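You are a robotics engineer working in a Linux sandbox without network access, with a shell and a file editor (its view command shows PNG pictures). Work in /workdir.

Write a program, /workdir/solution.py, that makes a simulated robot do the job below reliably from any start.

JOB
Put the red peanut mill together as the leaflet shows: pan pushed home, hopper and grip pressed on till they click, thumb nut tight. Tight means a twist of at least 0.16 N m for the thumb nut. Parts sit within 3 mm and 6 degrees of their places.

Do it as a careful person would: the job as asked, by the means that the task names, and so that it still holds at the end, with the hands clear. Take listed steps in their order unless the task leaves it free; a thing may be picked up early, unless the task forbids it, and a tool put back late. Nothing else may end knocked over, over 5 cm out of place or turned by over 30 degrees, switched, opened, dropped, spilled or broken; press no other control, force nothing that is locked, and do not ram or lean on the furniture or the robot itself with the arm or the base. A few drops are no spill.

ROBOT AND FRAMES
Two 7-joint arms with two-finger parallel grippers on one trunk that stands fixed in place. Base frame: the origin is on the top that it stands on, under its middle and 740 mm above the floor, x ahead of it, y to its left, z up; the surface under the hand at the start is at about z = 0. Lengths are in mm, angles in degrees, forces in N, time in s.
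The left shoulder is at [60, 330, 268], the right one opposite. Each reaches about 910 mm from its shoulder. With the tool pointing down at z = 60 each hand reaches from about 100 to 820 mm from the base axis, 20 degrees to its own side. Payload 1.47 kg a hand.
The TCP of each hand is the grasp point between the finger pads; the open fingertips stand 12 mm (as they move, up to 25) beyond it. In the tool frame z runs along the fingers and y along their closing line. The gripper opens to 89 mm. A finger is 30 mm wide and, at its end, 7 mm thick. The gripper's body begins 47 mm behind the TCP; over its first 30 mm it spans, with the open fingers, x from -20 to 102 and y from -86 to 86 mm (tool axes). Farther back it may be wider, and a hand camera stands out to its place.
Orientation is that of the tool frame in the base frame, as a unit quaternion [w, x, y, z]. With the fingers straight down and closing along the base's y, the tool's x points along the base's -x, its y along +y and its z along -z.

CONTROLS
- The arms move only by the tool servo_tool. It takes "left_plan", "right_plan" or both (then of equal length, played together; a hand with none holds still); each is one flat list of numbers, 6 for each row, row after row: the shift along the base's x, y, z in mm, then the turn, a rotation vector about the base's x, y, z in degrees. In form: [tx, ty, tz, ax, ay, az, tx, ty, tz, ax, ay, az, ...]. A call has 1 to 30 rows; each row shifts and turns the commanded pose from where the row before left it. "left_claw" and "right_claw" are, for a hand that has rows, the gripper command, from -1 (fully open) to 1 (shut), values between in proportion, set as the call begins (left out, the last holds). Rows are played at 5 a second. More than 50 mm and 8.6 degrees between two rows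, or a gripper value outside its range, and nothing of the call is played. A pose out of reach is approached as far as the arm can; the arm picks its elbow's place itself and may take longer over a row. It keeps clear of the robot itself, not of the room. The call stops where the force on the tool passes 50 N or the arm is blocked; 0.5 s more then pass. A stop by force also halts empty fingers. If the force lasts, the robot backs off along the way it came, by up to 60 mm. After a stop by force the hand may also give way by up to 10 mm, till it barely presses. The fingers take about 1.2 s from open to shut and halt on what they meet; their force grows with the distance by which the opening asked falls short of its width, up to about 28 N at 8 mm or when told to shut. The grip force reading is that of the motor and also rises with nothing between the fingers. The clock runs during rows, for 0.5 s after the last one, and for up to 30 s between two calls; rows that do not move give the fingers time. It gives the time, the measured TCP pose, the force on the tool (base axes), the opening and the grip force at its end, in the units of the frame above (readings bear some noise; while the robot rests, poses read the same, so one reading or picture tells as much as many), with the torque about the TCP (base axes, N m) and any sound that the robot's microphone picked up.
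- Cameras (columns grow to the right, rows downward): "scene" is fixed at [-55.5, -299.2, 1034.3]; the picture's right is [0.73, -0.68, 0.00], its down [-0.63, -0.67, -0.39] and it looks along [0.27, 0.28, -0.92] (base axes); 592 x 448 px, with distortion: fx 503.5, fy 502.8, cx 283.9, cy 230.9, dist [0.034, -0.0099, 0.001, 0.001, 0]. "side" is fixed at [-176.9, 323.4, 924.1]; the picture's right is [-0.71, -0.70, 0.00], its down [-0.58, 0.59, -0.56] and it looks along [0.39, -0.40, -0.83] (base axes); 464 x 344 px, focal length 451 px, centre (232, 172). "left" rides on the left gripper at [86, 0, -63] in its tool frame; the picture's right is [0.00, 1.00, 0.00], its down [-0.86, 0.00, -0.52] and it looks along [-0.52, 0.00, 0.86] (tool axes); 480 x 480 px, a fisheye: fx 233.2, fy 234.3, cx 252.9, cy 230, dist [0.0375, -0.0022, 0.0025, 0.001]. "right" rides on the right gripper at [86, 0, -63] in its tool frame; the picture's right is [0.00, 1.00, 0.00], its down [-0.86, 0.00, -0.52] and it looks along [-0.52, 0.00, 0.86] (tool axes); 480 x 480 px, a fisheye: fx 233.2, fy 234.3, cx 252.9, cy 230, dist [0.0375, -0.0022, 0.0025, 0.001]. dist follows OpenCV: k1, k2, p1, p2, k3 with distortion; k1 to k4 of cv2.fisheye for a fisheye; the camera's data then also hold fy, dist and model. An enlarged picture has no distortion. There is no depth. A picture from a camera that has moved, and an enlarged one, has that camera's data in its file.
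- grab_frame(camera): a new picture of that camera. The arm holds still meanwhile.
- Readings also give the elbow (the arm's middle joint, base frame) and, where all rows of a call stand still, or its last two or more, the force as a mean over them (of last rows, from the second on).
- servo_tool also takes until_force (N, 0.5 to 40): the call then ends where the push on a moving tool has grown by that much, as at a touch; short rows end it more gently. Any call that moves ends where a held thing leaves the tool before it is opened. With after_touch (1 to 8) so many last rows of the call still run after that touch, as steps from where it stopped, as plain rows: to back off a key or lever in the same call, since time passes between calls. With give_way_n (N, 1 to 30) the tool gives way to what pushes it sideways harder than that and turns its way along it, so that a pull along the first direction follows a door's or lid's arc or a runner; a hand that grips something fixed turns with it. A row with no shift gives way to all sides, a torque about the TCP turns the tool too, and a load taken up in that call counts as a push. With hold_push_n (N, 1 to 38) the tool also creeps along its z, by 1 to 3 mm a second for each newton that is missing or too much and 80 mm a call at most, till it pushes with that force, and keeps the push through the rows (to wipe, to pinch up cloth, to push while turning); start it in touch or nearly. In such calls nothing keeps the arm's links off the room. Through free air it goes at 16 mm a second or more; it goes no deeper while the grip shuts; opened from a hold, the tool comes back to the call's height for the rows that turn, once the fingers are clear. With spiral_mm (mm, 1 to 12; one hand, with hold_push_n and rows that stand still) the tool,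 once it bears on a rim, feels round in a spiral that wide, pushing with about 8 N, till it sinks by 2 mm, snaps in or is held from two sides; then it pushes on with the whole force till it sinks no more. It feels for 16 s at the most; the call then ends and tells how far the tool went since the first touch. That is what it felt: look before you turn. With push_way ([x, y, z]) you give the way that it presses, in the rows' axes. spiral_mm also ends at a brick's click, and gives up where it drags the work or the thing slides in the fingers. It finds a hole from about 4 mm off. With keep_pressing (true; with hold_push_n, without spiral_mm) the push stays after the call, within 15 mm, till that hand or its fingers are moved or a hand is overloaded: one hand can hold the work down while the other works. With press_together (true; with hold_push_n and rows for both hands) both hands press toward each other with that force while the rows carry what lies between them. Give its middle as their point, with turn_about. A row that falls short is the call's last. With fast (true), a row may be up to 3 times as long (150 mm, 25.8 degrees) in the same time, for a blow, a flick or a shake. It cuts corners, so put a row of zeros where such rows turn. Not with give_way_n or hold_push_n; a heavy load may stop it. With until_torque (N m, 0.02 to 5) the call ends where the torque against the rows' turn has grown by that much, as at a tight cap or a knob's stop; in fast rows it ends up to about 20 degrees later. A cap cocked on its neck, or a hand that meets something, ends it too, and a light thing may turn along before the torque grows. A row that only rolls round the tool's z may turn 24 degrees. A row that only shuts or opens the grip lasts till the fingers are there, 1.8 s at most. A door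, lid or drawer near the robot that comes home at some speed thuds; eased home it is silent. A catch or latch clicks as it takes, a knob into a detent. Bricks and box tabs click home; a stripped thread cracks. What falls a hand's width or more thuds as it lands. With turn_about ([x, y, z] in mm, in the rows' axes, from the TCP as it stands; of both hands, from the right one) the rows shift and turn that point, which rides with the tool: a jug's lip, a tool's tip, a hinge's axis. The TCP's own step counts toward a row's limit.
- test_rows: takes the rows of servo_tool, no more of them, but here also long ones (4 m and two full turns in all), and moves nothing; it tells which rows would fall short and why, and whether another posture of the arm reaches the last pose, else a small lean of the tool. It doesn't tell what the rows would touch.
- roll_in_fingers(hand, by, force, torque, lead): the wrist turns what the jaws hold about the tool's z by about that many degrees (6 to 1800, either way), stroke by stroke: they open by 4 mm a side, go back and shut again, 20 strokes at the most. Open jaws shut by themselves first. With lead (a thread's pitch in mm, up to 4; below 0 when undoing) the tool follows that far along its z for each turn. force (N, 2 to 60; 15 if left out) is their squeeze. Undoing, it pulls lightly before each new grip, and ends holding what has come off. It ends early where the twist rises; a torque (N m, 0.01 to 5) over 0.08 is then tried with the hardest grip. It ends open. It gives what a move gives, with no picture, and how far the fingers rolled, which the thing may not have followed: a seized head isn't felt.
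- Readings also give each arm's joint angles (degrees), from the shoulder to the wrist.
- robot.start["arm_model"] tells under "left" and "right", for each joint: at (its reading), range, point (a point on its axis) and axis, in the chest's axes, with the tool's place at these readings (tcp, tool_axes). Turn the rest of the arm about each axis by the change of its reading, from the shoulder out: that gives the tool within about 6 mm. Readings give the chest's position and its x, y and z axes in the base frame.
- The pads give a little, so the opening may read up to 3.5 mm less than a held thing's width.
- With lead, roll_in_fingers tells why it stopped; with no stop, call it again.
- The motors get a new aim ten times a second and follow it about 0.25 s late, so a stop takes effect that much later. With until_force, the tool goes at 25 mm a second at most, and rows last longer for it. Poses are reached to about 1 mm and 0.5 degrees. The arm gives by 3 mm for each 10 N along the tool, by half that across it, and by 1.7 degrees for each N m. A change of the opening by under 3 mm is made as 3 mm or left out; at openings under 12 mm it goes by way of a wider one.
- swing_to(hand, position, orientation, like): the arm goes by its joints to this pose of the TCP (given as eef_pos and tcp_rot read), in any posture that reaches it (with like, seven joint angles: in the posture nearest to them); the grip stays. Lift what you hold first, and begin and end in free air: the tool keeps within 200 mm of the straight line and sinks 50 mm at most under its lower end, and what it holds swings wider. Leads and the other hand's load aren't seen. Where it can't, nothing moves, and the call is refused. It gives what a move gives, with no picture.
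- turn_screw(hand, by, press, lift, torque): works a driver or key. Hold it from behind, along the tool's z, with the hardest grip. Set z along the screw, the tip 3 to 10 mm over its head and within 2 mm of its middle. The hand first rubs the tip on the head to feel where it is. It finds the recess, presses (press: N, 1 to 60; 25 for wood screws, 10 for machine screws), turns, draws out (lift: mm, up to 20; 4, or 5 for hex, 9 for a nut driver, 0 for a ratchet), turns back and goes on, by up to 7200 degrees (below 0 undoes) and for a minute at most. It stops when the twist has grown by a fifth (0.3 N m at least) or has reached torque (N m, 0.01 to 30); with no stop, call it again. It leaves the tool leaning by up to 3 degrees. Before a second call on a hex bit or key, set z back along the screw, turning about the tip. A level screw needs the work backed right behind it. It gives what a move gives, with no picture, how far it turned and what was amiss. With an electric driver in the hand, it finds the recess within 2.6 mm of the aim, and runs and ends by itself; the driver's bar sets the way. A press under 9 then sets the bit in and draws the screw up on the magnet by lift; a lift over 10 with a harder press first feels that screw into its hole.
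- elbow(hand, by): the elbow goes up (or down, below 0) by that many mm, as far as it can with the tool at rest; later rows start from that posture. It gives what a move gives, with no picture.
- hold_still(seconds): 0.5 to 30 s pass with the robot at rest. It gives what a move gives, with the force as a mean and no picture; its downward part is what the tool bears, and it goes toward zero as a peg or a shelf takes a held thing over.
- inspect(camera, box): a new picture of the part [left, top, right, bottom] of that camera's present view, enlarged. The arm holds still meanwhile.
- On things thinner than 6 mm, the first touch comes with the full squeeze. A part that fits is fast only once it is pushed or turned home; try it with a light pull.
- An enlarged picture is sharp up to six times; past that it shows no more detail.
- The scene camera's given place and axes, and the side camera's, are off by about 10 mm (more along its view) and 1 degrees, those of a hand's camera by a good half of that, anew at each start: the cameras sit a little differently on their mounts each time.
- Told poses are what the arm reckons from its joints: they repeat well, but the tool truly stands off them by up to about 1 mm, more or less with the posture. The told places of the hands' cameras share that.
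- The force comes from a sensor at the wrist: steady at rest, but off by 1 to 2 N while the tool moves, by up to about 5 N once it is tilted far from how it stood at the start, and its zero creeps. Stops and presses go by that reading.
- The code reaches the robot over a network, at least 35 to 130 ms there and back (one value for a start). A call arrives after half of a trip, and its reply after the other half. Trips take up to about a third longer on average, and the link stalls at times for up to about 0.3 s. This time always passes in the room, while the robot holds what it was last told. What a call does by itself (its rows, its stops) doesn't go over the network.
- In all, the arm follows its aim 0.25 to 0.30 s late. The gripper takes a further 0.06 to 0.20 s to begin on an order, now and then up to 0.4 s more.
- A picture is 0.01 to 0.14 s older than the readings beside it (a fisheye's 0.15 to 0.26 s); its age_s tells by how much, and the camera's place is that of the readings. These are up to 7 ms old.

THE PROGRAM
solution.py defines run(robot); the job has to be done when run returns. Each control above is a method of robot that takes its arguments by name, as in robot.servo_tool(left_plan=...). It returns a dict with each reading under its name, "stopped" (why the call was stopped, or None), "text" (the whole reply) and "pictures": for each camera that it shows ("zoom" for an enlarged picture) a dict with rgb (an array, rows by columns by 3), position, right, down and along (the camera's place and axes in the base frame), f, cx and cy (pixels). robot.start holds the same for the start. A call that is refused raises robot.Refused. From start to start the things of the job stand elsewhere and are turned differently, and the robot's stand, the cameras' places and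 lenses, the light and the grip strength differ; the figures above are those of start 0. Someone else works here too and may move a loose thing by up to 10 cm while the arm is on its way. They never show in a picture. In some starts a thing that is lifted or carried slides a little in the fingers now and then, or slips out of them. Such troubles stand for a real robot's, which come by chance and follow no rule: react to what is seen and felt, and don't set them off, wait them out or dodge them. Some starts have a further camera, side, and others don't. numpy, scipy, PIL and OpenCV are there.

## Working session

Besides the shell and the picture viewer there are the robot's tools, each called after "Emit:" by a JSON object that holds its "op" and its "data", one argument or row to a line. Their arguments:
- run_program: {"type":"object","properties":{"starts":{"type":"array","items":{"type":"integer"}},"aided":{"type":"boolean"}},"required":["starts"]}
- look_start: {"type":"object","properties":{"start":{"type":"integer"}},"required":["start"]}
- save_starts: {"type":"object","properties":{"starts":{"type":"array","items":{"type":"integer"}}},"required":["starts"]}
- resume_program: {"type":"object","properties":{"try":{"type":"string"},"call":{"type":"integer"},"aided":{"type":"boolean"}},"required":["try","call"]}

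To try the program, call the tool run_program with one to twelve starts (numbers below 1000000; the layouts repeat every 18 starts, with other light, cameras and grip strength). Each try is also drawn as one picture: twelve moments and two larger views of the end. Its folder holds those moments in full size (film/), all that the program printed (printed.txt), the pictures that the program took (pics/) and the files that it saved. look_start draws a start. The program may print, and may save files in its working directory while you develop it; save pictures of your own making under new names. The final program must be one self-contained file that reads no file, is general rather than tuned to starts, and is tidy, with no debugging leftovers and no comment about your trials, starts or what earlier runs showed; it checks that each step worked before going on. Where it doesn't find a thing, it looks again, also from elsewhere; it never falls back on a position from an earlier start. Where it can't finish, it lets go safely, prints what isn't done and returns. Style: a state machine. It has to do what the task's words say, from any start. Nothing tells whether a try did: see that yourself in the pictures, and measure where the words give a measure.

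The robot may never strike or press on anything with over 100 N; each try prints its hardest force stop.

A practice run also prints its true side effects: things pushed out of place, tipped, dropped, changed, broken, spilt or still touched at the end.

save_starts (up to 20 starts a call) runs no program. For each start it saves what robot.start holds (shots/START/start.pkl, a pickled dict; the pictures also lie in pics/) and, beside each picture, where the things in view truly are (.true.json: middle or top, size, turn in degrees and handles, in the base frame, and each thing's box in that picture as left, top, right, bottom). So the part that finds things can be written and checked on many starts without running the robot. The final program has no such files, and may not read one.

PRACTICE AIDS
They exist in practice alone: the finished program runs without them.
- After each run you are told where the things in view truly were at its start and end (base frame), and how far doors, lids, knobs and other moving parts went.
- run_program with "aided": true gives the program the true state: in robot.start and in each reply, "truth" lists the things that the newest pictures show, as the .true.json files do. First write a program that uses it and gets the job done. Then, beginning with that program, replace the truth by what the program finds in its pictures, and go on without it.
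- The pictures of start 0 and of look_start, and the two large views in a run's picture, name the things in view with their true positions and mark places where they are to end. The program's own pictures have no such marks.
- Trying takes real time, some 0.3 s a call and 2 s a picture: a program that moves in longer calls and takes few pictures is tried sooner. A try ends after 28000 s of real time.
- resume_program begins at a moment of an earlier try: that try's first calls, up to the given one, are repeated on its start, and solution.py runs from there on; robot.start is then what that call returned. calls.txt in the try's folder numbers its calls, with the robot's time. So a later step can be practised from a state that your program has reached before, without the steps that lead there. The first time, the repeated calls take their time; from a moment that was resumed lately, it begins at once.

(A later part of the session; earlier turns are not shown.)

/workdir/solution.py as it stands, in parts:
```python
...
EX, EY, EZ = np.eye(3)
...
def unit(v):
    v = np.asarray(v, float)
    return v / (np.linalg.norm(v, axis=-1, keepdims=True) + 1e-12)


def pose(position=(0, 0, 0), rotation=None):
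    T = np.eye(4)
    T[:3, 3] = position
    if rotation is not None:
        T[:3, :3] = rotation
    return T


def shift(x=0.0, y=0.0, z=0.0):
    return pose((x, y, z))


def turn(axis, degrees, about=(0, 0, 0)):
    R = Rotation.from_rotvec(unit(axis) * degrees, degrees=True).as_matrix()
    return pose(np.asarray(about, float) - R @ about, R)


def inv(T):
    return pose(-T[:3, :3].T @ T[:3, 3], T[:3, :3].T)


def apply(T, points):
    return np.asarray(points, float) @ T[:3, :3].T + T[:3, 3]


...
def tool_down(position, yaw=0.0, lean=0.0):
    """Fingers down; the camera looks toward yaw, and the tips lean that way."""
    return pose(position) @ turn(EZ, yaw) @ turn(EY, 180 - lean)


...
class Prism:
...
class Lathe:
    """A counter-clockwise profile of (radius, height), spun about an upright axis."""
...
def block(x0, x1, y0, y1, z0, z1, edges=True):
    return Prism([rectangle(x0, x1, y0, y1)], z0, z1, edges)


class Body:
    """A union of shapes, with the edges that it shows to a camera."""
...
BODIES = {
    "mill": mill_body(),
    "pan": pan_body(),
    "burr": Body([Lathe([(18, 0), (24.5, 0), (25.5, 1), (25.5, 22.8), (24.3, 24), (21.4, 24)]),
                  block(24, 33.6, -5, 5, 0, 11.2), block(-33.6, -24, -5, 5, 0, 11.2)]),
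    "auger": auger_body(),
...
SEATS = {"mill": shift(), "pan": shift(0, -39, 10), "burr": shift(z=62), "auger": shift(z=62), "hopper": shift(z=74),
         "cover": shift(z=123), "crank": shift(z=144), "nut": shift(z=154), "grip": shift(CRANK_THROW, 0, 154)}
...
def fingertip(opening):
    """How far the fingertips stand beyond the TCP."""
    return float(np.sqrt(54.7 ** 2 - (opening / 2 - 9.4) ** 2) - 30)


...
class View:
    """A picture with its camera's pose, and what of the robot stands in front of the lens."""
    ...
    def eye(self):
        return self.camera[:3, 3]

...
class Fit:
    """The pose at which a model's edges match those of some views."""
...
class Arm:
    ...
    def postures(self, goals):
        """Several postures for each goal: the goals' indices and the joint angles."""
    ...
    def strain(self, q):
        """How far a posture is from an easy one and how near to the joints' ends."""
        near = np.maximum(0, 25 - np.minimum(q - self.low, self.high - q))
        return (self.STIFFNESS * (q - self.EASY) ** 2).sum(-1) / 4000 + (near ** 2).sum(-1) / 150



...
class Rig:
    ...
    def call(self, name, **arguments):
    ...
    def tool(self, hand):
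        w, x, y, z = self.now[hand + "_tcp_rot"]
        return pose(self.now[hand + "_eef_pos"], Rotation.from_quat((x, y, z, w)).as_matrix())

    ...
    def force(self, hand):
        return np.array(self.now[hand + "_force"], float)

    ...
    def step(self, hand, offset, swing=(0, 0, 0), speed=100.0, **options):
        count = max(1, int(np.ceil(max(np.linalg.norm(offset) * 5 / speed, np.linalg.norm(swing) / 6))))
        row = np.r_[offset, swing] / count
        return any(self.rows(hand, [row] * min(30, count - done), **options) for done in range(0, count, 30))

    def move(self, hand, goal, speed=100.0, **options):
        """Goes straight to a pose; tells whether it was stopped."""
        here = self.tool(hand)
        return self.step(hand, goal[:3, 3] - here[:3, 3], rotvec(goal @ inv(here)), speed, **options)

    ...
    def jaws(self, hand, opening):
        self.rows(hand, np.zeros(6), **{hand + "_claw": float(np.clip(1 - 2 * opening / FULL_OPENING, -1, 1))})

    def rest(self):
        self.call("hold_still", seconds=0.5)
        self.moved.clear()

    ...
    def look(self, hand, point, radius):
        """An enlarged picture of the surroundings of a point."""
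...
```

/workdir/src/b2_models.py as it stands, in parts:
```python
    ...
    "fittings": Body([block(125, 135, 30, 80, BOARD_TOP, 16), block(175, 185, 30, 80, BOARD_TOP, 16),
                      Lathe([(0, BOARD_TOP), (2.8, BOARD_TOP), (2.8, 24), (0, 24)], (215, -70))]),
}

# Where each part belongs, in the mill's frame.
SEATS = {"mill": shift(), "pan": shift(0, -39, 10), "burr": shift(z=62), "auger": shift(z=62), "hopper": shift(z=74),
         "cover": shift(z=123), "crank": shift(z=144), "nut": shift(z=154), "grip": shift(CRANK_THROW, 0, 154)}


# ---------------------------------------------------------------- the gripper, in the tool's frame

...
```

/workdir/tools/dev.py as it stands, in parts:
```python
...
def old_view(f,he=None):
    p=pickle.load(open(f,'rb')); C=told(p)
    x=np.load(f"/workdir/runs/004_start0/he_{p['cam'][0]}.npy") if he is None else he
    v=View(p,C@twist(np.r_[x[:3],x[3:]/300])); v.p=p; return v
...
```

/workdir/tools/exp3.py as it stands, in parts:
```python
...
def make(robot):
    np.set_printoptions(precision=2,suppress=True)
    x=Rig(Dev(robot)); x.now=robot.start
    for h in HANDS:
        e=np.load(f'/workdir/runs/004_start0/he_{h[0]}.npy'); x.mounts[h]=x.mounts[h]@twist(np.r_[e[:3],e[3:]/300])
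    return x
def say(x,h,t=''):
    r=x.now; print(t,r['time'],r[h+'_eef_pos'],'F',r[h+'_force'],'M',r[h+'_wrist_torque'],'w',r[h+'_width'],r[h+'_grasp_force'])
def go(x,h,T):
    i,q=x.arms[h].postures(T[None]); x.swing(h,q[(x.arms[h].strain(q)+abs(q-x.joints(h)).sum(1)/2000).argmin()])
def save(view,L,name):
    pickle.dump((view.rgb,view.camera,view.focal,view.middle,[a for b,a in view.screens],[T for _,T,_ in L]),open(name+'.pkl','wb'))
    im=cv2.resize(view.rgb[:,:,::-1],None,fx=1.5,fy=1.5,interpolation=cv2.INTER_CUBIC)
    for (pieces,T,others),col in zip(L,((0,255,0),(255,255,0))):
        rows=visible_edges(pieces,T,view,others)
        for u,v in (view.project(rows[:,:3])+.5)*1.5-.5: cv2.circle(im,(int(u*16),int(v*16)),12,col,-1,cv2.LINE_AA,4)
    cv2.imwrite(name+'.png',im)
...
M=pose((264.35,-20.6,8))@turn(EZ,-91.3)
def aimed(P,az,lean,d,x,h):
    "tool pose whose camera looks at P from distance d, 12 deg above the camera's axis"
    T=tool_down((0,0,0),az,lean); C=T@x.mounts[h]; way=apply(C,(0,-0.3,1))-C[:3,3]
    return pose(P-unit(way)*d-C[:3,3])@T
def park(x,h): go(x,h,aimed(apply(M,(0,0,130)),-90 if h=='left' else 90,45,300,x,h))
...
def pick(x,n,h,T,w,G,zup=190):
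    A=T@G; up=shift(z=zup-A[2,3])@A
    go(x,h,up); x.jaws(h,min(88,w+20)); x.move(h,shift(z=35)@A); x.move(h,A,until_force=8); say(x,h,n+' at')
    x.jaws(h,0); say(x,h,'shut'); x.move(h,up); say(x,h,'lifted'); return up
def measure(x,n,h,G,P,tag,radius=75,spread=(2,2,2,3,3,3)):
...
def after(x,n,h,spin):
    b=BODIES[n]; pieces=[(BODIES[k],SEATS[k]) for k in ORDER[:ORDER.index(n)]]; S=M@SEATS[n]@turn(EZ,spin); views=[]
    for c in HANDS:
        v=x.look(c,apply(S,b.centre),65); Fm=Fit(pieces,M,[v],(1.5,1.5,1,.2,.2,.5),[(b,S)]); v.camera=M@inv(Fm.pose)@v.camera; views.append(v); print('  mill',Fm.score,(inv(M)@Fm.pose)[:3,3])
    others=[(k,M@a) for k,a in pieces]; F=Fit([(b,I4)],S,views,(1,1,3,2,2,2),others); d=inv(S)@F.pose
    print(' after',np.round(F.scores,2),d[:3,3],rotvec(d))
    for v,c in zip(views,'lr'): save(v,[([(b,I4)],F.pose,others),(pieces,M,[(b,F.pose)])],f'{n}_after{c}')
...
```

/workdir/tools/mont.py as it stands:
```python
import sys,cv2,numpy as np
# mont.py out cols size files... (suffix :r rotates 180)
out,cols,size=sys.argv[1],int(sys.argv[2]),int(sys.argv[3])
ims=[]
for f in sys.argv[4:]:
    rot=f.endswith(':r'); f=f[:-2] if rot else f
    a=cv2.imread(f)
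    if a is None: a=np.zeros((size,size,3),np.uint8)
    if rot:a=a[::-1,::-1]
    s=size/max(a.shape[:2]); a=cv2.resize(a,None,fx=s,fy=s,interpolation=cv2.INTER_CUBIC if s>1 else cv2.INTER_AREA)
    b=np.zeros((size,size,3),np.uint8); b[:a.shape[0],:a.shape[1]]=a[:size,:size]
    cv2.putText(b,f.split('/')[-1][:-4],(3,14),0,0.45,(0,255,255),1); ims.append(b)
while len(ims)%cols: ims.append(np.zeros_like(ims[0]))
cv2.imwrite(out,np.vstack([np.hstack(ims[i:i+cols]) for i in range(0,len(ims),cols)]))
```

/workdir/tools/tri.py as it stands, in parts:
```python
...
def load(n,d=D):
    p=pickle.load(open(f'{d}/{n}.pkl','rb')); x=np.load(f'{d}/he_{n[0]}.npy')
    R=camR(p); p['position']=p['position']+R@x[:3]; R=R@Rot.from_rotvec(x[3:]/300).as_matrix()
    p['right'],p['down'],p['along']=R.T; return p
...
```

View /workdir/view/a.png

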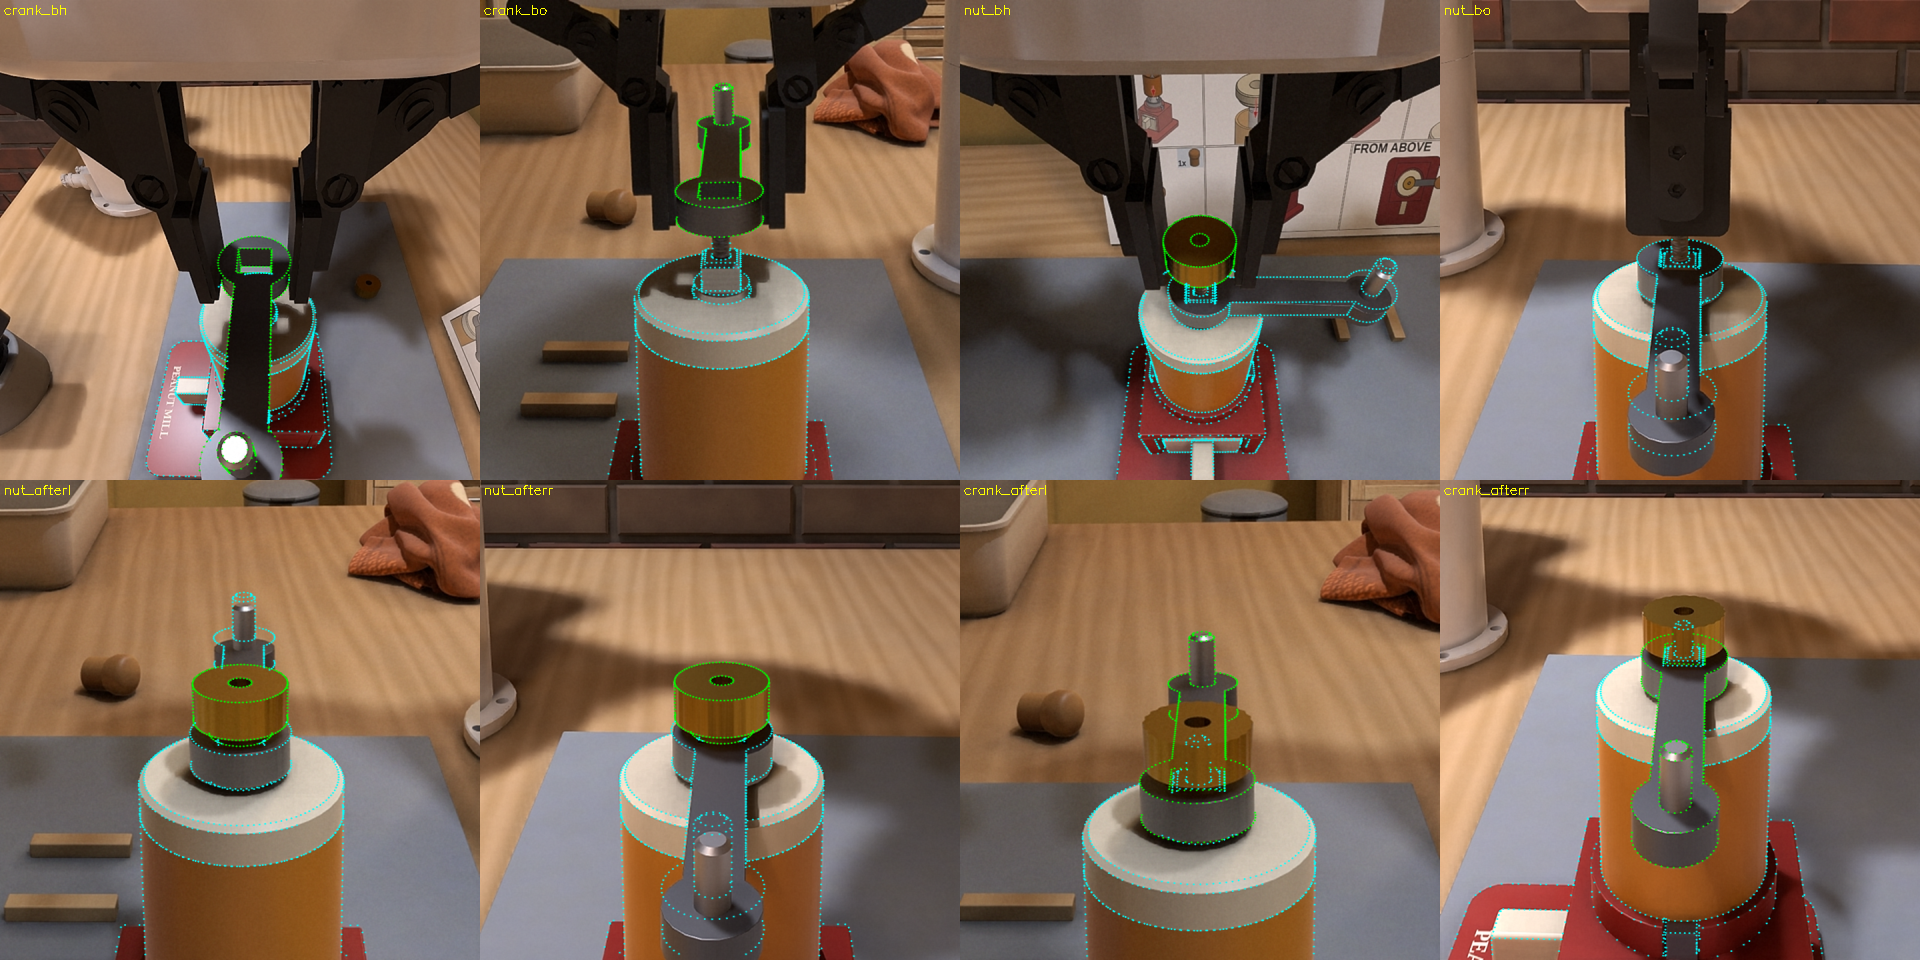

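```bash
cd /workdir
cat > /tmp/t.py <<'EOF'
exec(open('/workdir/tools/dev.py').read())
vs=[old_view(f'runs/004_start0/r_grip{i}.pkl') for i in range(4)]
b=BODIES['grip']; R=[]
for yaw in range(0,360,45):
    T=pose((356,-417,13))@turn(EZ,yaw)@turn(EY,85)@shift(z=-19)
    F=Fit([(b,np.eye(4))],T,vs,(3,3,2,8,8,20)); R.append((F.score,yaw,F.pose)); print(yaw,F.score,F.pose[:3,2],F.pose[:3,3])
T=max(R,key=lambda r:r[0])[2]; print(T); np.save('/workdir/runs/grip0.npy',T)
EOF
python /tmp/t.py
cat > /tmp/run.py <<'EOF'
def run(robot):
    x=make(robot); h='right'; n='grip'; b=BODIES[n]
    T=np.load('/workdir/runs/grip0.npy'); z=T[:3,2]; y=unit(np.cross(EZ,z)); T[:3,:3]=np.c_[np.cross(y,z),y,z]
    print(T)
    # tool from above, camera toward the top end; theta=75
    G=tool_down((0,0,22),0,-80)@shift(0,0,9-fingertip(29))
    print((T@G))
    up=pick(x,n,h,T,29,G)
    SEATS['crank']=shift(z=143.5)@turn(EY,2.9)
    S=M@SEATS['crank']@shift(75,0,10)@turn(EZ,180)
    x.move(h,shift(z=110)@up); go(x,h,shift(z=100)@S@G); x.move(h,shift(z=22)@S@G)
    P=apply(S,(0,0,20))
    G=measure(x,n,h,G,P,'a',55,(2,2,2,5,5,5)); x.move(h,S@shift(z=20)@G); G=measure(x,n,h,G,P,'b',55)
    for d in (17,13,9,5,3,1,0,-1,-2):
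        r=x.move(h,S@shift(z=d)@G,speed=20,until_force=6); say(x,h,f'{d} {(inv(S)@x.tool(h)@inv(G))[:3,3]}')
        if r: break
    x.jaws(h,50); x.move(h,x.tool(h)@shift(z=-50)); x.jaws(h,0)
    SEATS['grip']=inv(M)@S; 
    park(x,h); after(x,n,h,0)
    top=apply(S,(0,0,38)); A=tool_down(top,0)@shift(z=-fingertip(0))
    go(x,h,shift(z=40)@A); x.move(h,shift(z=8)@A)
    for k in range(22):
        r=x.step(h,(0,0,-1),speed=5); say(x,h,f'{(inv(A)@x.tool(h))[:3,3]}')
        if r or x.force(h)[2]>34 or 'snap' in x.heard: break
    x.step(h,(0,0,40)); park(x,h); after(x,n,h,0); after(x,'crank',h,0)
EOF
cat src/*.py tools/exp3.py /tmp/run.py > solution.py
```

```text
0 0.26068646083580965 [ 0.89 -0.33  0.31] [ 341.57 -412.21    6.9 ]
45 0.1450703037079482 [0.7  0.62 0.35] [ 339.71 -422.77    5.98]
90 0.1751856655703271 [ 0.29  0.92 -0.28] [ 346.26 -436.5    16.08]
135 0.6443912518976356 [-0.88  0.46  0.13] [ 372.86 -426.48   11.66]
180 0.23865445458086604 [-0.98  0.17  0.  ] [ 376.71 -418.66   13.36]
225 0.20910116125560257 [-0.16 -0.99  0.01] [ 355.37 -390.05   12.87]
270 0.13808267933657564 [-0.18 -0.98  0.02] [ 359.08 -401.03    9.81]
315 0.25209392226178645 [ 0.71 -0.7   0.04] [ 344.9  -405.6    12.39]
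[[  -0.12   -0.46   -0.88  372.86]
 [   0.06   -0.89    0.46 -426.48]
 [  -0.99   -0.      0.13   11.66]
 [   0.      0.      0.      1.  ]]
```

Emit:
{"op": "resume_program", "data": {
  "try": "011_start0",
  "call": 217
}}

```text
start 0: the program crashed; ended at 475 s after 1 calls; force stops 0; side effects: none; picture: runs/012_start0/film.png
truly, at the start (base frame, mm): peanut mill middle [244.0, -20.0, 90.0], turned -91.0 degrees; catch pan middle [140.0, 167.0, 23.0], turned -60.0 degrees; ring burr middle [91.0, -144.0, 12.0], turned -47.0 degrees; auger middle [250.0, -306.0, 54.0], turned 122.0 degrees; hopper cover middle [378.0, 222.0, 17.0], turned 101.0 degrees; crank middle [363.0, -169.0, 29.0], turned -107.0 degrees; hopper middle [229.0, 263.0, 36.0], turned -175.0 degrees; thumb nut middle [380.0, 114.0, 16.0], turned 69.0 degrees; crank grip middle [356.0, -417.0, 14.0], turned -99.0 degrees; mill leaflet middle [558.0, -130.0, 133.0], turned -89.0 degrees; mill board middle [294.0, -21.0, 12.0], turned -91.0 degrees
truly, at the end (base frame, mm): peanut mill middle [244.0, -20.0, 90.0], turned -91.0 degrees; catch pan middle [247.0, -20.0, 36.0], turned -92.0 degrees; ring burr middle [264.0, -20.0, 82.0], turned -91.0 degrees; auger middle [264.0, -20.0, 116.0], turned -91.0 degrees; hopper cover middle [264.0, -20.0, 140.0], turned 100.0 degrees; crank middle [264.0, -56.0, 163.0], turned -91.0 degrees; hopper middle [264.0, -20.0, 110.0], turned -177.0 degrees; thumb nut middle [264.0, -20.0, 169.0], turned 40.0 degrees; crank grip middle [356.0, -417.0, 14.0], turned -99.0 degrees; mill board middle [294.0, -21.0, 12.0], turned -91.0 degrees; mill leaflet middle [558.0, -130.0, 133.0], turned -89.0 degrees
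[[  -0.12   -0.46   -0.88  372.86]
 [   0.06   -0.89    0.46 -426.48]
 [  -0.99    0.      0.13   11.66]
 [   0.      0.      0.      1.  ]]
[[  -0.85   -0.46    0.27  349.35]
 [   0.44   -0.89   -0.14 -414.29]
 [   0.3     0.      0.95   -0.16]
 [   0.      0.      0.      1.  ]]
Traceback (most recent call last):
  File "solution.py", line 788, in run
    up=pick(x,n,h,T,29,G)
  File "solution.py", line 740, in pick
    go(x,h,up); x.jaws(h,min(88,w+20)); x.move(h,shift(z=35)@A); x.move(h,A,until_force=8); say(x,h,n+' at')
    ~~^^^^^^^^
  File "solution.py", line 721, in go
    i,q=x.arms[h].postures(T[None]); x.swing(h,q[(x.arms[h].strain(q)+abs(q-x.joints(h)).sum(1)/2000).argmin()])
                                     ~~~~~~~^^^^^^^^^^^^^^^^^^^^^^^^^^^^^^^^^^^^^^^^^^^^^^^^^^^^^^^^^^^^^^^^^^^^
  File "solution.py", line 671, in swing
    reply = self.call("swing_to", hand=hand, position=goal[:3, 3].tolist(), orientation=[w, x, y, z],
  File "solution.py", line 633, in call
    raise Trouble(f"{name} was refused: {refusal}") from None
<run_path>.Trouble: swing_to was refused: it found no way there; nothing moved
```

```bash
cd /workdir; sed -i 's/tool_down((0,0,22),0,-80)/tool_down((0,0,22),180,-80)/; s/@shift(75,0,10)@turn(EZ,180)/@shift(75,0,10)/' /tmp/run.py; cat src/*.py tools/exp3.py /tmp/run.py > solution.py
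```

```text
(no output)
```

Emit:
{"op": "resume_program", "data": {
  "try": "011_start0",
  "call": 217
}}

```text
start 0: the program crashed; ended at 491 s after 8 calls; force stops 0; side effects: pm grip is still touched; picture: runs/013_start0/film.png
truly, at the start (base frame, mm): peanut mill middle [244.0, -20.0, 90.0], turned -91.0 degrees; catch pan middle [140.0, 167.0, 23.0], turned -60.0 degrees; ring burr middle [91.0, -144.0, 12.0], turned -47.0 degrees; auger middle [250.0, -306.0, 54.0], turned 122.0 degrees; hopper cover middle [378.0, 222.0, 17.0], turned 101.0 degrees; crank middle [363.0, -169.0, 29.0], turned -107.0 degrees; hopper middle [229.0, 263.0, 36.0], turned -175.0 degrees; thumb nut middle [380.0, 114.0, 16.0], turned 69.0 degrees; crank grip middle [356.0, -417.0, 14.0], turned -99.0 degrees; mill leaflet middle [558.0, -130.0, 133.0], turned -89.0 degrees; mill board middle [294.0, -21.0, 12.0], turned -91.0 degrees
truly, at the end (base frame, mm): peanut mill middle [244.0, -20.0, 90.0], turned -91.0 degrees; catch pan middle [247.0, -20.0, 36.0], turned -92.0 degrees; ring burr middle [264.0, -20.0, 82.0], turned -91.0 degrees; auger middle [264.0, -20.0, 116.0], turned -91.0 degrees; hopper cover middle [264.0, -20.0, 140.0], turned 100.0 degrees; crank middle [264.0, -56.0, 163.0], turned -91.0 degrees; hopper middle [264.0, -20.0, 110.0], turned -177.0 degrees; thumb nut middle [264.0, -20.0, 169.0], turned 40.0 degrees; crank grip middle [356.0, -417.0, 284.0], turned -99.0 degrees; mill board middle [294.0, -21.0, 12.0], turned -91.0 degrees; mill leaflet middle [558.0, -130.0, 133.0], turned -89.0 degrees
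[[  -0.12   -0.46   -0.88  372.86]
 [   0.06   -0.89    0.46 -426.48]
 [  -0.99    0.      0.13   11.66]
 [   0.      0.      0.      1.  ]]
[[  -0.89    0.46    0.04  352.93]
 [   0.46    0.89   -0.02 -416.15]
 [  -0.04    0.     -1.     30.03]
 [   0.      0.      0.      1.  ]]
grip at 485.5 [353.4, -415.8, 29.6] F [-0.5, 0.1, 0.8] M [-0.01, -0.08, 0.01] w 48.4 0.1
shut 486.9 [353.4, -415.7, 29.6] F [-0.6, 0.2, 1.2] M [-0.01, -0.07, 0.01] w 28.8 28.2
lifted 489.3 [352.3, -416.1, 189.9] F [-0.6, 0.1, 0.2] M [-0.02, -0.07, 0.01] w 28.8 27.7
Traceback (most recent call last):
  File "solution.py", line 791, in run
    x.move(h,shift(z=110)@up); go(x,h,shift(z=100)@S@G); x.move(h,shift(z=22)@S@G)
                               ~~^^^^^^^^^^^^^^^^^^^^^^
  File "solution.py", line 721, in go
    i,q=x.arms[h].postures(T[None]); x.swing(h,q[(x.arms[h].strain(q)+abs(q-x.joints(h)).sum(1)/2000).argmin()])
                                     ~~~~~~~^^^^^^^^^^^^^^^^^^^^^^^^^^^^^^^^^^^^^^^^^^^^^^^^^^^^^^^^^^^^^^^^^^^^
  File "solution.py", line 671, in swing
    reply = self.call("swing_to", hand=hand, position=goal[:3, 3].tolist(), orientation=[w, x, y, z],
  File "solution.py", line 633, in call
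    raise Trouble(f"{name} was refused: {refusal}") from None
<run_path>.Trouble: swing_to was refused: it found no way there; nothing moved
```

```bash
cd /workdir; python - <<'EOF'
s=open('/tmp/run.py').read()
s=s.replace("up=pick(x,n,h,T,29,G)","")
s=s.replace("""    S=M@SEATS['crank']@shift(75,0,10)
    x.move(h,shift(z=110)@up); go(x,h,shift(z=100)@S@G); x.move(h,shift(z=22)@S@G)""","""    for spin in (180,165,195,210,150,225):
        S=M@SEATS['crank']@shift(75,0,10)@turn(EZ,spin); A=shift(z=100)@S@G
        i,q=x.arms[h].postures(A[None]); print(spin,A[:3,2],q[x.arms[h].strain(q).argsort()][:3])
        try: go(x,h,A); break
        except Exception as e: print(e)
    x.move(h,shift(z=22)@S@G)""")
open('/tmp/run.py','w').write(s)
EOF
cat src/*.py tools/exp3.py /tmp/run.py > solution.py; tail -n 3 runs/013_start0/calls.txt
```

```text
222 486.9 s servo_tool
223 489.3 s servo_tool
224 491.1 s servo_tool
```

Emit:
{"op": "resume_program", "data": {
  "try": "013_start0",
  "call": 224
}}

```text
start 0: the program ran to its end; ended at 549 s after 53 calls; force stops 0; side effects: none; picture: runs/014_start0/film.png
truly, at the start (base frame, mm): peanut mill middle [244.0, -20.0, 90.0], turned -91.0 degrees; catch pan middle [140.0, 167.0, 23.0], turned -60.0 degrees; ring burr middle [91.0, -144.0, 12.0], turned -47.0 degrees; auger middle [250.0, -306.0, 54.0], turned 122.0 degrees; hopper cover middle [378.0, 222.0, 17.0], turned 101.0 degrees; crank middle [363.0, -169.0, 29.0], turned -107.0 degrees; hopper middle [229.0, 263.0, 36.0], turned -175.0 degrees; thumb nut middle [380.0, 114.0, 16.0], turned 69.0 degrees; crank grip middle [356.0, -417.0, 14.0], turned -99.0 degrees; mill leaflet middle [558.0, -130.0, 133.0], turned -89.0 degrees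; mill board middle [294.0, -21.0, 12.0], turned -91.0 degrees
truly, at the end (base frame, mm): peanut mill middle [244.0, -20.0, 90.0], turned -91.0 degrees; catch pan middle [247.0, -20.0, 36.0], turned -92.0 degrees; ring burr middle [265.0, -20.0, 82.0], turned -91.0 degrees; hopper cover middle [264.0, -20.0, 140.0], turned 100.0 degrees; crank middle [264.0, -57.0, 163.0], turned -91.0 degrees; hopper middle [264.0, -20.0, 110.0], turned -177.0 degrees; thumb nut middle [264.0, -20.0, 169.0], turned 41.0 degrees; crank grip middle [263.0, -96.0, 177.0], turned -100.0 degrees; mill board middle [294.0, -21.0, 12.0], turned -91.0 degrees; mill leaflet middle [558.0, -130.0, 133.0], turned -89.0 degrees
 505.7 [265.4, -111.9, 181.5] F [-1.5, 1.9, 1.0] M [0.08, -0.01, -0.16] w 28.8 28.4
-1 [ 0.18  0.06 -0.21] 506.5 [265.9, -112.1, 180.2] F [-1.7, 1.3, 4.5] M [0.16, 0.03, -0.15] w 28.8 28.1
-2 [-0.03 -0.17 -0.79] 507.3 [266.2, -112.1, 179.7] F [-2.2, 1.2, 8.0] M [0.29, 0.07, -0.13] w 28.8 27.9
  mill 0.5827409463689814 [-0.71 -0.59  0.4 ]
  mill 0.563936952716878 [-1.26  0.61  0.16]
 after [0.55 0.58] [-0.8   0.08  1.44] [ 0.23  0.94 -0.  ]
[-0.1  -0.39 -6.67] 527.2 [262.7, -98.3, 226.2] F [-0.4, 0.4, 0.4] M [-0.06, -0.07, 0.01] w 0.0 22.7
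[ 0.1  -0.49 -5.67] 528.0 [262.5, -98.4, 225.2] F [-0.5, 0.3, 0.6] M [-0.07, -0.08, 0.01] w 0.0 22.9
[-0.1  -0.29 -4.47] 528.7 [262.7, -98.2, 224.0] F [-0.5, 0.2, 0.5] M [-0.03, -0.09, 0.01] w 0.0 22.4
[ 1.    0.51 -3.47] 529.5 [261.6, -97.4, 223.0] F [0.0, 0.2, 0.3] M [-0.04, -0.02, 0.01] w 0.0 22.4
[-0.   -0.39 -2.07] 530.3 [262.6, -98.3, 221.6] F [-0.5, 0.2, 0.5] M [-0.04, -0.09, 0.01] w 0.0 22.5
[ 0.1  -0.49 -2.07] 531.1 [262.5, -98.4, 221.6] F [-0.5, 0.2, 0.5] M [-0.05, -0.09, 0.02] w 0.0 22.5
[-0.    0.01 -1.27] 532.0 [262.6, -97.9, 220.8] F [-0.7, -0.2, 2.0] M [-0.04, -0.1, 0.01] w 0.0 22.4
[-0.    0.11 -0.97] 532.8 [262.6, -97.8, 220.5] F [-0.7, 0.4, 2.7] M [-0.06, -0.08, 0.01] w 0.0 22.2
[-0.2   0.31 -0.67] 533.5 [262.8, -97.6, 220.2] F [-0.8, -0.2, 4.4] M [-0.05, -0.07, 0.01] w 0.0 22.8
[-0.4   0.51 -0.37] 534.3 [263.0, -97.4, 219.9] F [-1.3, -1.1, 6.3] M [-0.06, -0.05, 0.01] w 0.0 22.6
[-0.4   0.41  0.03] 535.1 [263.0, -97.5, 219.5] F [-0.9, -0.8, 7.8] M [-0.05, -0.04, 0.0] w 0.0 22.6
[-0.4   0.51  0.13] 536.0 [263.0, -97.4, 219.4] F [-0.8, -0.8, 8.0] M [-0.04, -0.03, 0.01] w 0.0 23.1
[-0.6   0.71  0.43] 536.8 [263.2, -97.2, 219.1] F [-1.0, -0.6, 9.3] M [-0.05, -0.01, 0.0] w 0.0 22.9
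[-0.9   1.21  0.73] 537.6 [263.5, -96.7, 218.8] F [-1.5, -1.6, 11.3] M [-0.08, 0.01, 0.01] w 0.0 22.5
[-1.1   1.21  1.03] 538.4 [263.7, -96.7, 218.5] F [-2.1, -3.1, 13.6] M [-0.13, 0.06, 0.01] w 0.0 22.6
[-0.9   1.21  1.13] 539.1 [263.5, -96.7, 218.4] F [-1.6, -0.9, 13.0] M [-0.09, 0.01, 0.01] w 0.0 22.1
   > servo_tool ['heard: snap']
[-0.9   0.81  1.83] 539.9 [263.5, -97.1, 217.7] F [-2.8, -4.5, 15.1] M [-0.13, 0.01, 0.03] w 0.0 22.7
  mill 0.5724511097873602 [-0.74 -0.5   0.29]
  mill 0.560691669949807 [-1.07  1.03 -0.44]
 after [0.5  0.56] [-0.77  0.14  0.41] [-0.07  0.97  0.  ]
  mill 0.5325647940507113 [-1.01 -0.49  0.41]
  mill 0.4995727076559514 [-0.81  1.05 -0.14]
 after [0.25 0.12] [-0.62 -0.12  0.13] [-1.27  0.44  0.15]
```

```bash
cd /workdir
head -n 40 runs/014_start0/printed.txt | tail -n 32| cut -c1-150; R=runs/014_start0; python tools/mont.py view/a.png 4 480 $R/grip_bh.png:r $R/grip_bo.png:r $R/grip_afterl.png:r $R/grip_afterr.png:r
```

```text
180 [ 0.02  0.99 -0.12] [[  17.64  -52.22  -22.87  175.96   71.88   71.93 -123.56]
 [  21.32  -53.69  -26.19  176.19   70.23   68.86 -122.57]
 [  21.72  -53.86  -26.54  176.21   70.04   68.53 -122.45]]
swing_to was refused: it found no way there; nothing moved
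165 [ 0.28  0.95 -0.13] [[  21.28   -8.9   -34.48  179.03  -88.47  -77.43    8.97]
 [  64.98  -51.87  -89.77  176.4  -111.85  -33.13   20.29]
 [  87.52 -110.3   -45.39  176.14  113.07  -31.94 -160.35]]
swing_to was refused: it found no way there; nothing moved
195 [-0.23  0.96 -0.13] [[  18.77  -29.51  -23.43  162.14   65.99   88.3  -134.52]
 [  21.38  -30.15  -25.82  162.24   65.41   87.05 -134.03]
 [  21.72  -30.24  -26.13  162.26   65.33   86.88 -133.96]]
  anchor right 0.55 [-0.23 -0.83  0.02] [ 0.03 -0.19 -0.  ]
  anchor left 0.57 [-1.57 -0.38  0.75] [-0.06 -0.21 -0.02]
  in hand [0.57] [-0.15  0.15  1.43] [0.67 0.05 0.  ]
  in hand [0.63] [-1.91  0.7   0.35] [0.21 1.36 0.  ]
  in hand [0.57 0.61] [0.04 0.21 0.84] [0.58 0.34 0.  ]
  anchor right 0.56 [-0.25 -0.94 -0.23] [ 0.05 -0.12  0.1 ]
  anchor left 0.59 [-1.6  -0.4   0.78] [-0.06 -0.22 -0.  ]
  in hand [0.56] [-0.15 -0.2   0.48] [0.05 0.43 0.  ]
  in hand [0.59] [-1.33  0.22 -0.22] [-0.54  0.29  0.01]
  in hand [0.56 0.58] [-0.06 -0.15  0.19] [-0.04  0.55  0.  ]
17 [ 0.02  0.01 16.5 ] 500.6 [265.9, -112.8, 197.1] F [-1.6, 2.2, -0.9] M [0.11, -0.01, -0.16] w 28.8 27.8
13 [ 0.16 -0.32 13.24] 501.4 [266.1, -112.8, 193.6] F [-1.1, 2.1, -0.8] M [0.11, 0.0, -0.1] w 28.8 27.8
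9 [-0.51 -0.13  9.23] 502.4 [266.3, -112.9, 189.8] F [-1.4, 2.0, -0.5] M [0.07, -0.03, -0.14] w 28.8 27.8
5 [0.35 0.26 4.56] 503.4 [265.4, -112.1, 185.1] F [-1.3, 1.9, -0.9] M [0.12, -0.01, -0.14] w 28.8 27.6
3 [-0.22  0.3   3.52] 504.1 [265.8, -112.6, 184.0] F [-1.6, 2.1, -1.0] M [0.15, 0.0, -0.17] w 28.8 28.1
1 [-0.41  0.12  0.79] 504.9 [266.0, -112.7, 181.2] F [-1.5, 1.9, 0.7] M [0.1, 0.0, -0.17] w 28.8 27.7
0 [0.21 0.39 0.85] 505.7 [265.4, -111.9, 181.5] F [-1.5, 1.9, 1.0] M [0.08, -0.01, -0.16] w 28.8 28.4
-1 [ 0.18  0.06 -0.21] 506.5 [265.9, -112.1, 180.2] F [-1.7, 1.3, 4.5] M [0.16, 0.03, -0.15] w 28.8 28.1
-2 [-0.03 -0.17 -0.79] 507.3 [266.2, -112.1, 179.7] F [-2.2, 1.2, 8.0] M [0.29, 0.07, -0.13] w 28.8 27.9
  mill 0.5827409463689814 [-0.71 -0.59  0.4 ]
  mill 0.563936952716878 [-1.26  0.61  0.16]
```

View /workdir/view/a.png

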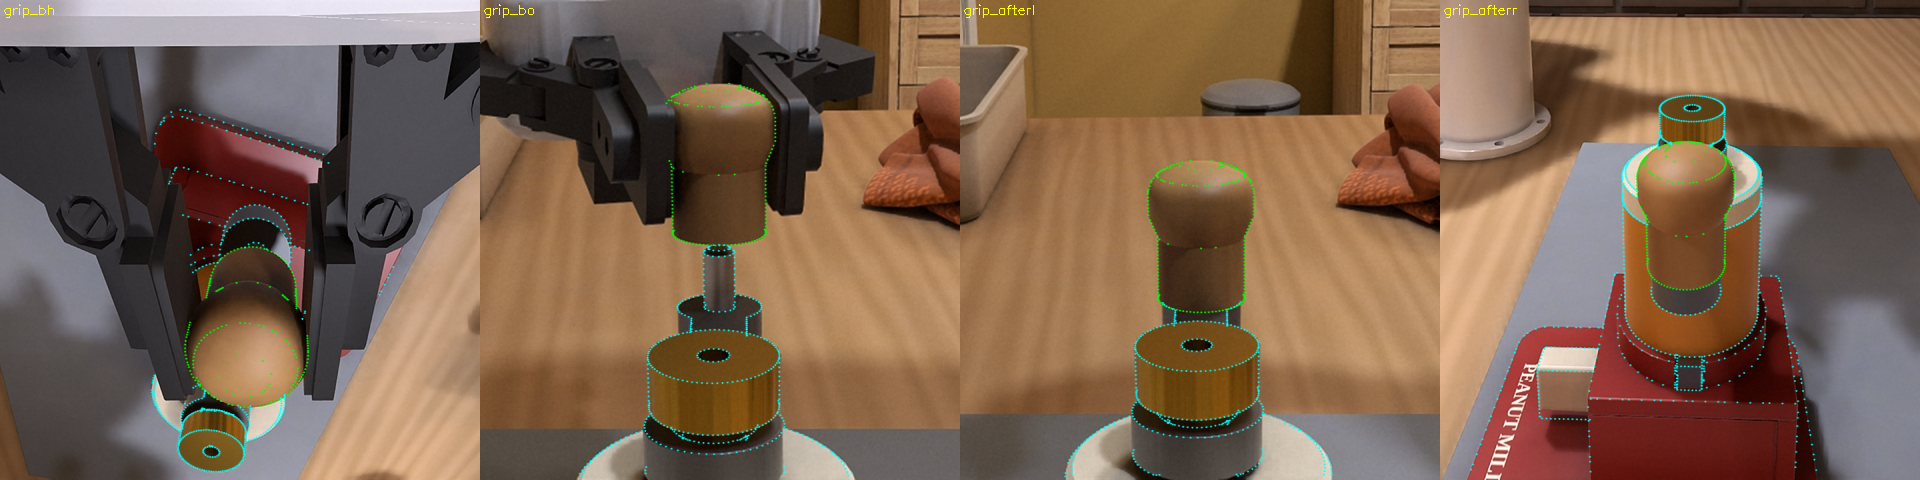

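View /workdir/runs/014_start0/film.png

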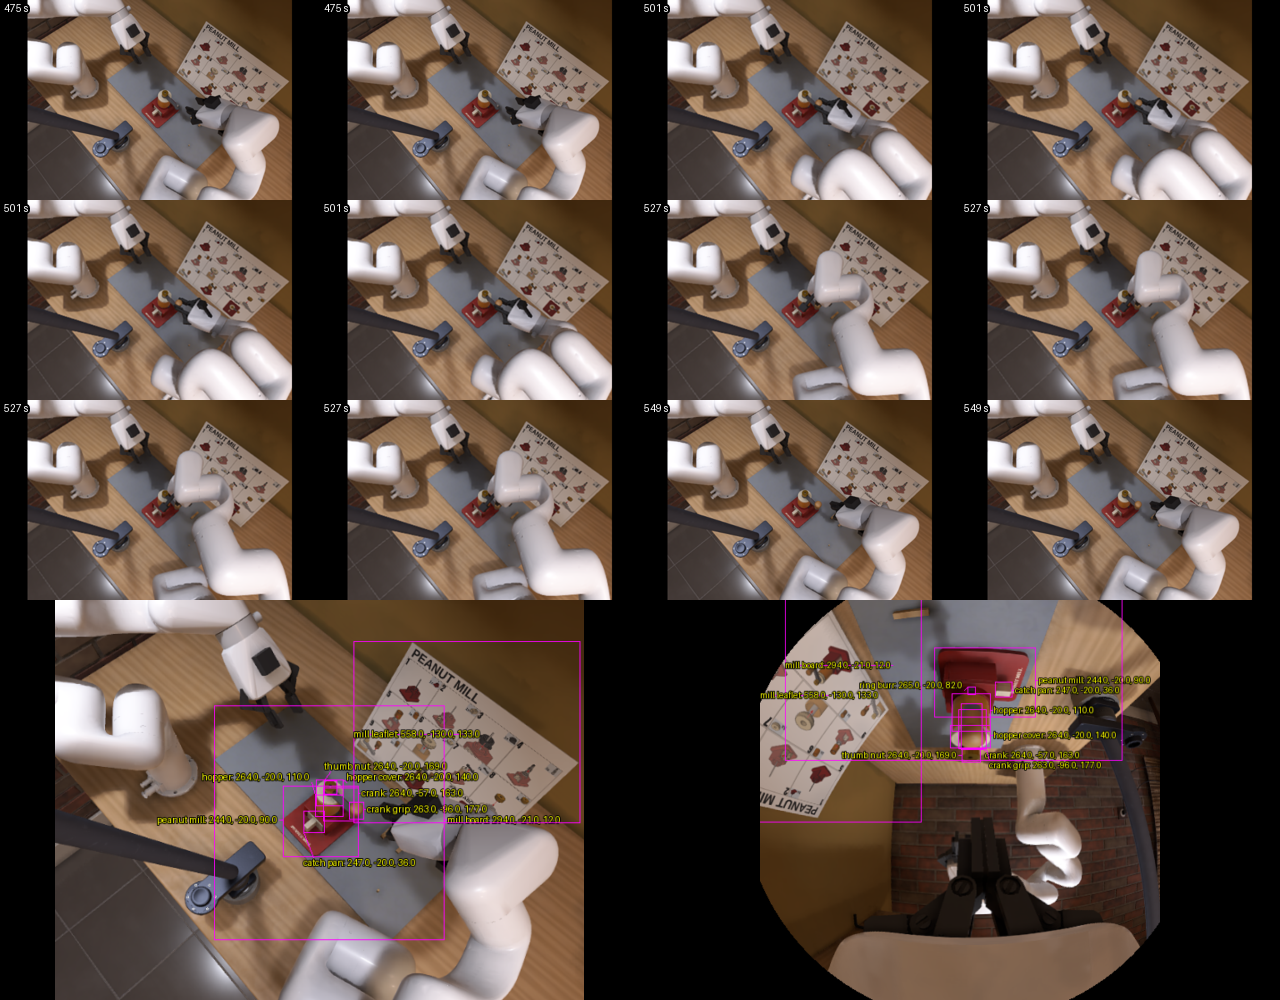

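```bash
cd /workdir; cat > /tmp/run.py <<'EOF'
def run(robot):
    x=make(robot); h='left'
    def truth(t):
        x.rest(); r=robot.inspect(camera='right',box=[150,60,350,260])
        print(t)
        for k in r['truth']:
            if any(s in str(k)[:40] for s in ('crank','nut','auger','cover')): print('  ',k)
    truth('tight')
    for tq in (0.35,0.5):
        x.call('roll_in_fingers',hand=h,by=360,lead=1.0,torque=tq,force=30); say(x,h); truth(tq)
EOF
cat src/*.py tools/exp3.py /tmp/run.py > solution.py
```

```text
(no output)
```

Emit:
{"op": "resume_program", "data": {
  "try": "011_start0",
  "call": 209,
  "aided": true
}}

```text
start 0: the program ran to its end; ended at 515 s after 8 calls; force stops 0; side effects: none; picture: runs/015_start0/film.png
truly, at the start (base frame, mm): peanut mill middle [244.0, -20.0, 90.0], turned -91.0 degrees; catch pan middle [140.0, 167.0, 23.0], turned -60.0 degrees; ring burr middle [91.0, -144.0, 12.0], turned -47.0 degrees; auger middle [250.0, -306.0, 54.0], turned 122.0 degrees; hopper cover middle [378.0, 222.0, 17.0], turned 101.0 degrees; crank middle [363.0, -169.0, 29.0], turned -107.0 degrees; hopper middle [229.0, 263.0, 36.0], turned -175.0 degrees; thumb nut middle [380.0, 114.0, 16.0], turned 69.0 degrees; crank grip middle [356.0, -417.0, 14.0], turned -99.0 degrees; mill leaflet middle [558.0, -130.0, 133.0], turned -89.0 degrees; mill board middle [294.0, -21.0, 12.0], turned -91.0 degrees
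truly, at the end (base frame, mm): peanut mill middle [244.0, -20.0, 90.0], turned -92.0 degrees; catch pan middle [247.0, -20.0, 36.0], turned -92.0 degrees; ring burr middle [264.0, -21.0, 82.0], turned -91.0 degrees; auger middle [264.0, -20.0, 116.0], turned -92.0 degrees; hopper cover middle [264.0, -20.0, 140.0], turned 100.0 degrees; crank middle [264.0, -57.0, 163.0], turned -91.0 degrees; hopper middle [264.0, -20.0, 110.0], turned -177.0 degrees; thumb nut middle [264.0, -20.0, 169.0], turned 40.0 degrees; crank grip middle [356.0, -417.0, 14.0], turned -99.0 degrees; mill board middle [294.0, -21.0, 12.0], turned -91.0 degrees; mill leaflet middle [558.0, -130.0, 133.0], turned -89.0 degrees
t': 0, 'foot_top_z': [131.0, 149.0]}
   {'name': 'crank', 'centre': [264.0, -56.0, 163.0], 'size': [100.0, 29.0, 26.0], 'yaw': -91.0, 'tilt': 3, 'foot_top_z': [147.0, 178.0]}
   {'name': 'thumb nut', 'centre': [264.0, -20.0, 169.0], 'size': [27.0, 27.0, 15.0], 'yaw': 40.0, 'tilt': 0, 'foot_top_z': [162.0, 177.0]}
   {'name': 'crank grip', 'centre': [356.0, -417.0, 14.0], 'size': [29.0, 29.0, 38.0], 'yaw': -99.0, 'tilt': 82, 'foot_top_z': [-8.0, 35.0]}
   > roll_in_fingers ['fingers rolled: 28.0', 'strokes: 2', 'stopped: the twist at the wrist rose to the torque asked for']
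 480.8 [264.3, -20.4, 190.7] F [-0.6, 0.7, -0.1] M [-0.13, -0.08, 0.01] w 39.6 0.2
0.35
   {'name': 'peanut mill', 'centre': [244.0, -20.0, 90.0], 'size': [124.0, 150.0, 164.0], 'yaw': -91.0, 'tilt': 0, 'foot_top_z': [8.0, 173.0]}
   {'name': 'auger', 'centre': [264.0, -20.0, 116.0], 'size': [34.0, 34.0, 91.0], 'yaw': -91.0, 'tilt': 0, 'foot_top_z': [70.0, 161.0]}
   {'name': 'hopper cover', 'centre': [264.0, -20.0, 140.0], 'size': [59.0, 59.0, 18.0], 'yaw': 100.0, 'tilt': 0, 'foot_top_z': [131.0, 149.0]}
   {'name': 'crank', 'centre': [264.0, -57.0, 163.0], 'size': [100.0, 29.0, 26.0], 'yaw': -91.0, 'tilt': 3, 'foot_top_z': [147.0, 178.0]}
   {'name': 'thumb nut', 'centre': [264.0, -20.0, 169.0], 'size': [27.0, 27.0, 15.0], 'yaw': 40.0, 'tilt': 0, 'foot_top_z': [162.0, 177.0]}
   {'name': 'crank grip', 'centre': [356.0, -417.0, 14.0], 'size': [29.0, 29.0, 38.0], 'yaw': -99.0, 'tilt': 82, 'foot_top_z': [-8.0, 35.0]}
   > roll_in_fingers ['fingers rolled: 360.0', 'strokes: 3']
 513.5 [264.6, -20.5, 190.5] F [-0.4, 1.0, -0.5] M [-0.17, -0.05, 0.02] w 39.6 0.0
0.5
   {'name': 'peanut mill', 'centre': [244.0, -20.0, 90.0], 'size': [124.0, 150.0, 164.0], 'yaw': -92.0, 'tilt': 0, 'foot_top_z': [8.0, 173.0]}
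   {'name': 'auger', 'centre': [264.0, -20.0, 116.0], 'size': [34.0, 34.0, 91.0], 'yaw': -92.0, 'tilt': 0, 'foot_top_z': [70.0, 161.0]}
   {'name': 'hopper cover', 'centre': [264.0, -20.0, 140.0], 'size': [59.0, 59.0, 18.0], 'yaw': 100.0, 'tilt': 0, 'foot_top_z': [131.0, 149.0]}
   {'name': 'crank', 'centre': [264.0, -57.0, 163.0], 'size': [100.0, 29.0, 26.0], 'yaw': -91.0, 'tilt': 3, 'foot_top_z': [147.0, 178.0]}
   {'name': 'thumb nut', 'centre': [264.0, -20.0, 169.0], 'size': [27.0, 27.0, 15.0], 'yaw': 40.0, 'tilt': 0, 'foot_top_z': [162.0, 177.0]}
   {'name': 'crank grip', 'centre': [356.0, -417.0, 14.0], 'size': [29.0, 29.0, 38.0], 'yaw': -99.0, 'tilt': 82, 'foot_top_z': [-8.0, 35.0]}
```

```bash
cd /workdir
python - <<'EOF'
s=open('/workdir/src/b2_models.py').read()
s=s.replace('''(215, -70))]),
}''','''(215, -70))]),
    "leaflet": Body([Prism([[(0, 0), (193, 0), (150, 263), (146, 265)]], -210, 210)], 12.0),
}

# The table, the robot's stand and the feet of its arms, in the base frame.
TABLE = Body([block(-90, 900, -900, 900, -40, 0, False)])
STAND = Body([Lathe([(0, 0), (52, 0), (52, 90), (0, 90)]), block(-90, 100, -25, 25, 80, 120),
              Lathe([(0, 120), (30, 120), (30, 900), (0, 900)], (-20, 0))], 4.0)
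FOOT = Body([Lathe([(0, 0), (64, 0), (64, 10), (50, 10), (50, 320), (0, 320)])], 4.0)''')
open('/workdir/src/b2_models.py','w').write(s)
EOF
cat > /tmp/run.py <<'EOF'
def run(robot):
    x=make(robot)
    for i,(h,P,az,lean,d,rad) in enumerate([('right',(20,0,80),150,20,330,140),('left',(20,0,80),-120,35,330,140),('left',(0,0,200),-150,60,380,200),
        ('right',(60,-330,100),200,40,350,170),('right',(530,-130,130),10,20,420,300),('left',(560,60,130),-60,30,380,220)]):
        try: go(x,h,aimed(np.array(P,float),az,lean,d,x,h))
        except Exception as e: print(e); continue
        v=x.look(h,np.array(P,float),rad); pickle.dump((v.rgb,v.camera,v.focal,v.middle),open(f'v{i}.pkl','wb'))
        go(x,h,tool_down((300,380 if h=='left' else -380,330),0))
EOF
cat src/*.py tools/exp3.py /tmp/run.py > solution.py
cat >> tools/dev.py <<'EOF'
def load_view(f):
    t=pickle.load(open(f,'rb')); return View({'rgb':t[0],'f':t[2][0],'fy':t[2][1],'cx':t[3][0],'cy':t[3][1]},t[1])
I4=np.eye(4)
EOF
```

```text
(no output)
```

Emit:
{"op": "resume_program", "data": {
  "try": "007_start0",
  "call": 2
}}

```text
start 0: the program ran to its end; ended at 53 s after 24 calls; force stops 0; side effects: none; picture: runs/016_start0/film.png
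truly, at the start (base frame, mm): peanut mill middle [244.0, -20.0, 90.0], turned -91.0 degrees; catch pan middle [140.0, 167.0, 23.0], turned -60.0 degrees; ring burr middle [91.0, -144.0, 12.0], turned -47.0 degrees; auger middle [250.0, -306.0, 54.0], turned 122.0 degrees; hopper cover middle [378.0, 222.0, 17.0], turned 101.0 degrees; crank middle [363.0, -169.0, 29.0], turned -107.0 degrees; hopper middle [229.0, 263.0, 36.0], turned -175.0 degrees; thumb nut middle [380.0, 114.0, 16.0], turned 69.0 degrees; crank grip middle [356.0, -417.0, 14.0], turned -99.0 degrees; mill leaflet middle [558.0, -130.0, 133.0], turned -89.0 degrees; mill board middle [294.0, -21.0, 12.0], turned -91.0 degrees
truly, at the end (base frame, mm): peanut mill middle [244.0, -20.0, 90.0], turned -91.0 degrees; catch pan middle [140.0, 167.0, 23.0], turned -60.0 degrees; ring burr middle [91.0, -144.0, 12.0], turned -47.0 degrees; auger middle [250.0, -306.0, 54.0], turned 122.0 degrees; hopper cover middle [378.0, 222.0, 17.0], turned 101.0 degrees; crank middle [363.0, -169.0, 29.0], turned -107.0 degrees; hopper middle [229.0, 263.0, 36.0], turned -175.0 degrees; thumb nut middle [380.0, 114.0, 16.0], turned 69.0 degrees; crank grip middle [356.0, -417.0, 14.0], turned -99.0 degrees; mill leaflet middle [558.0, -130.0, 133.0], turned -89.0 degrees
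```

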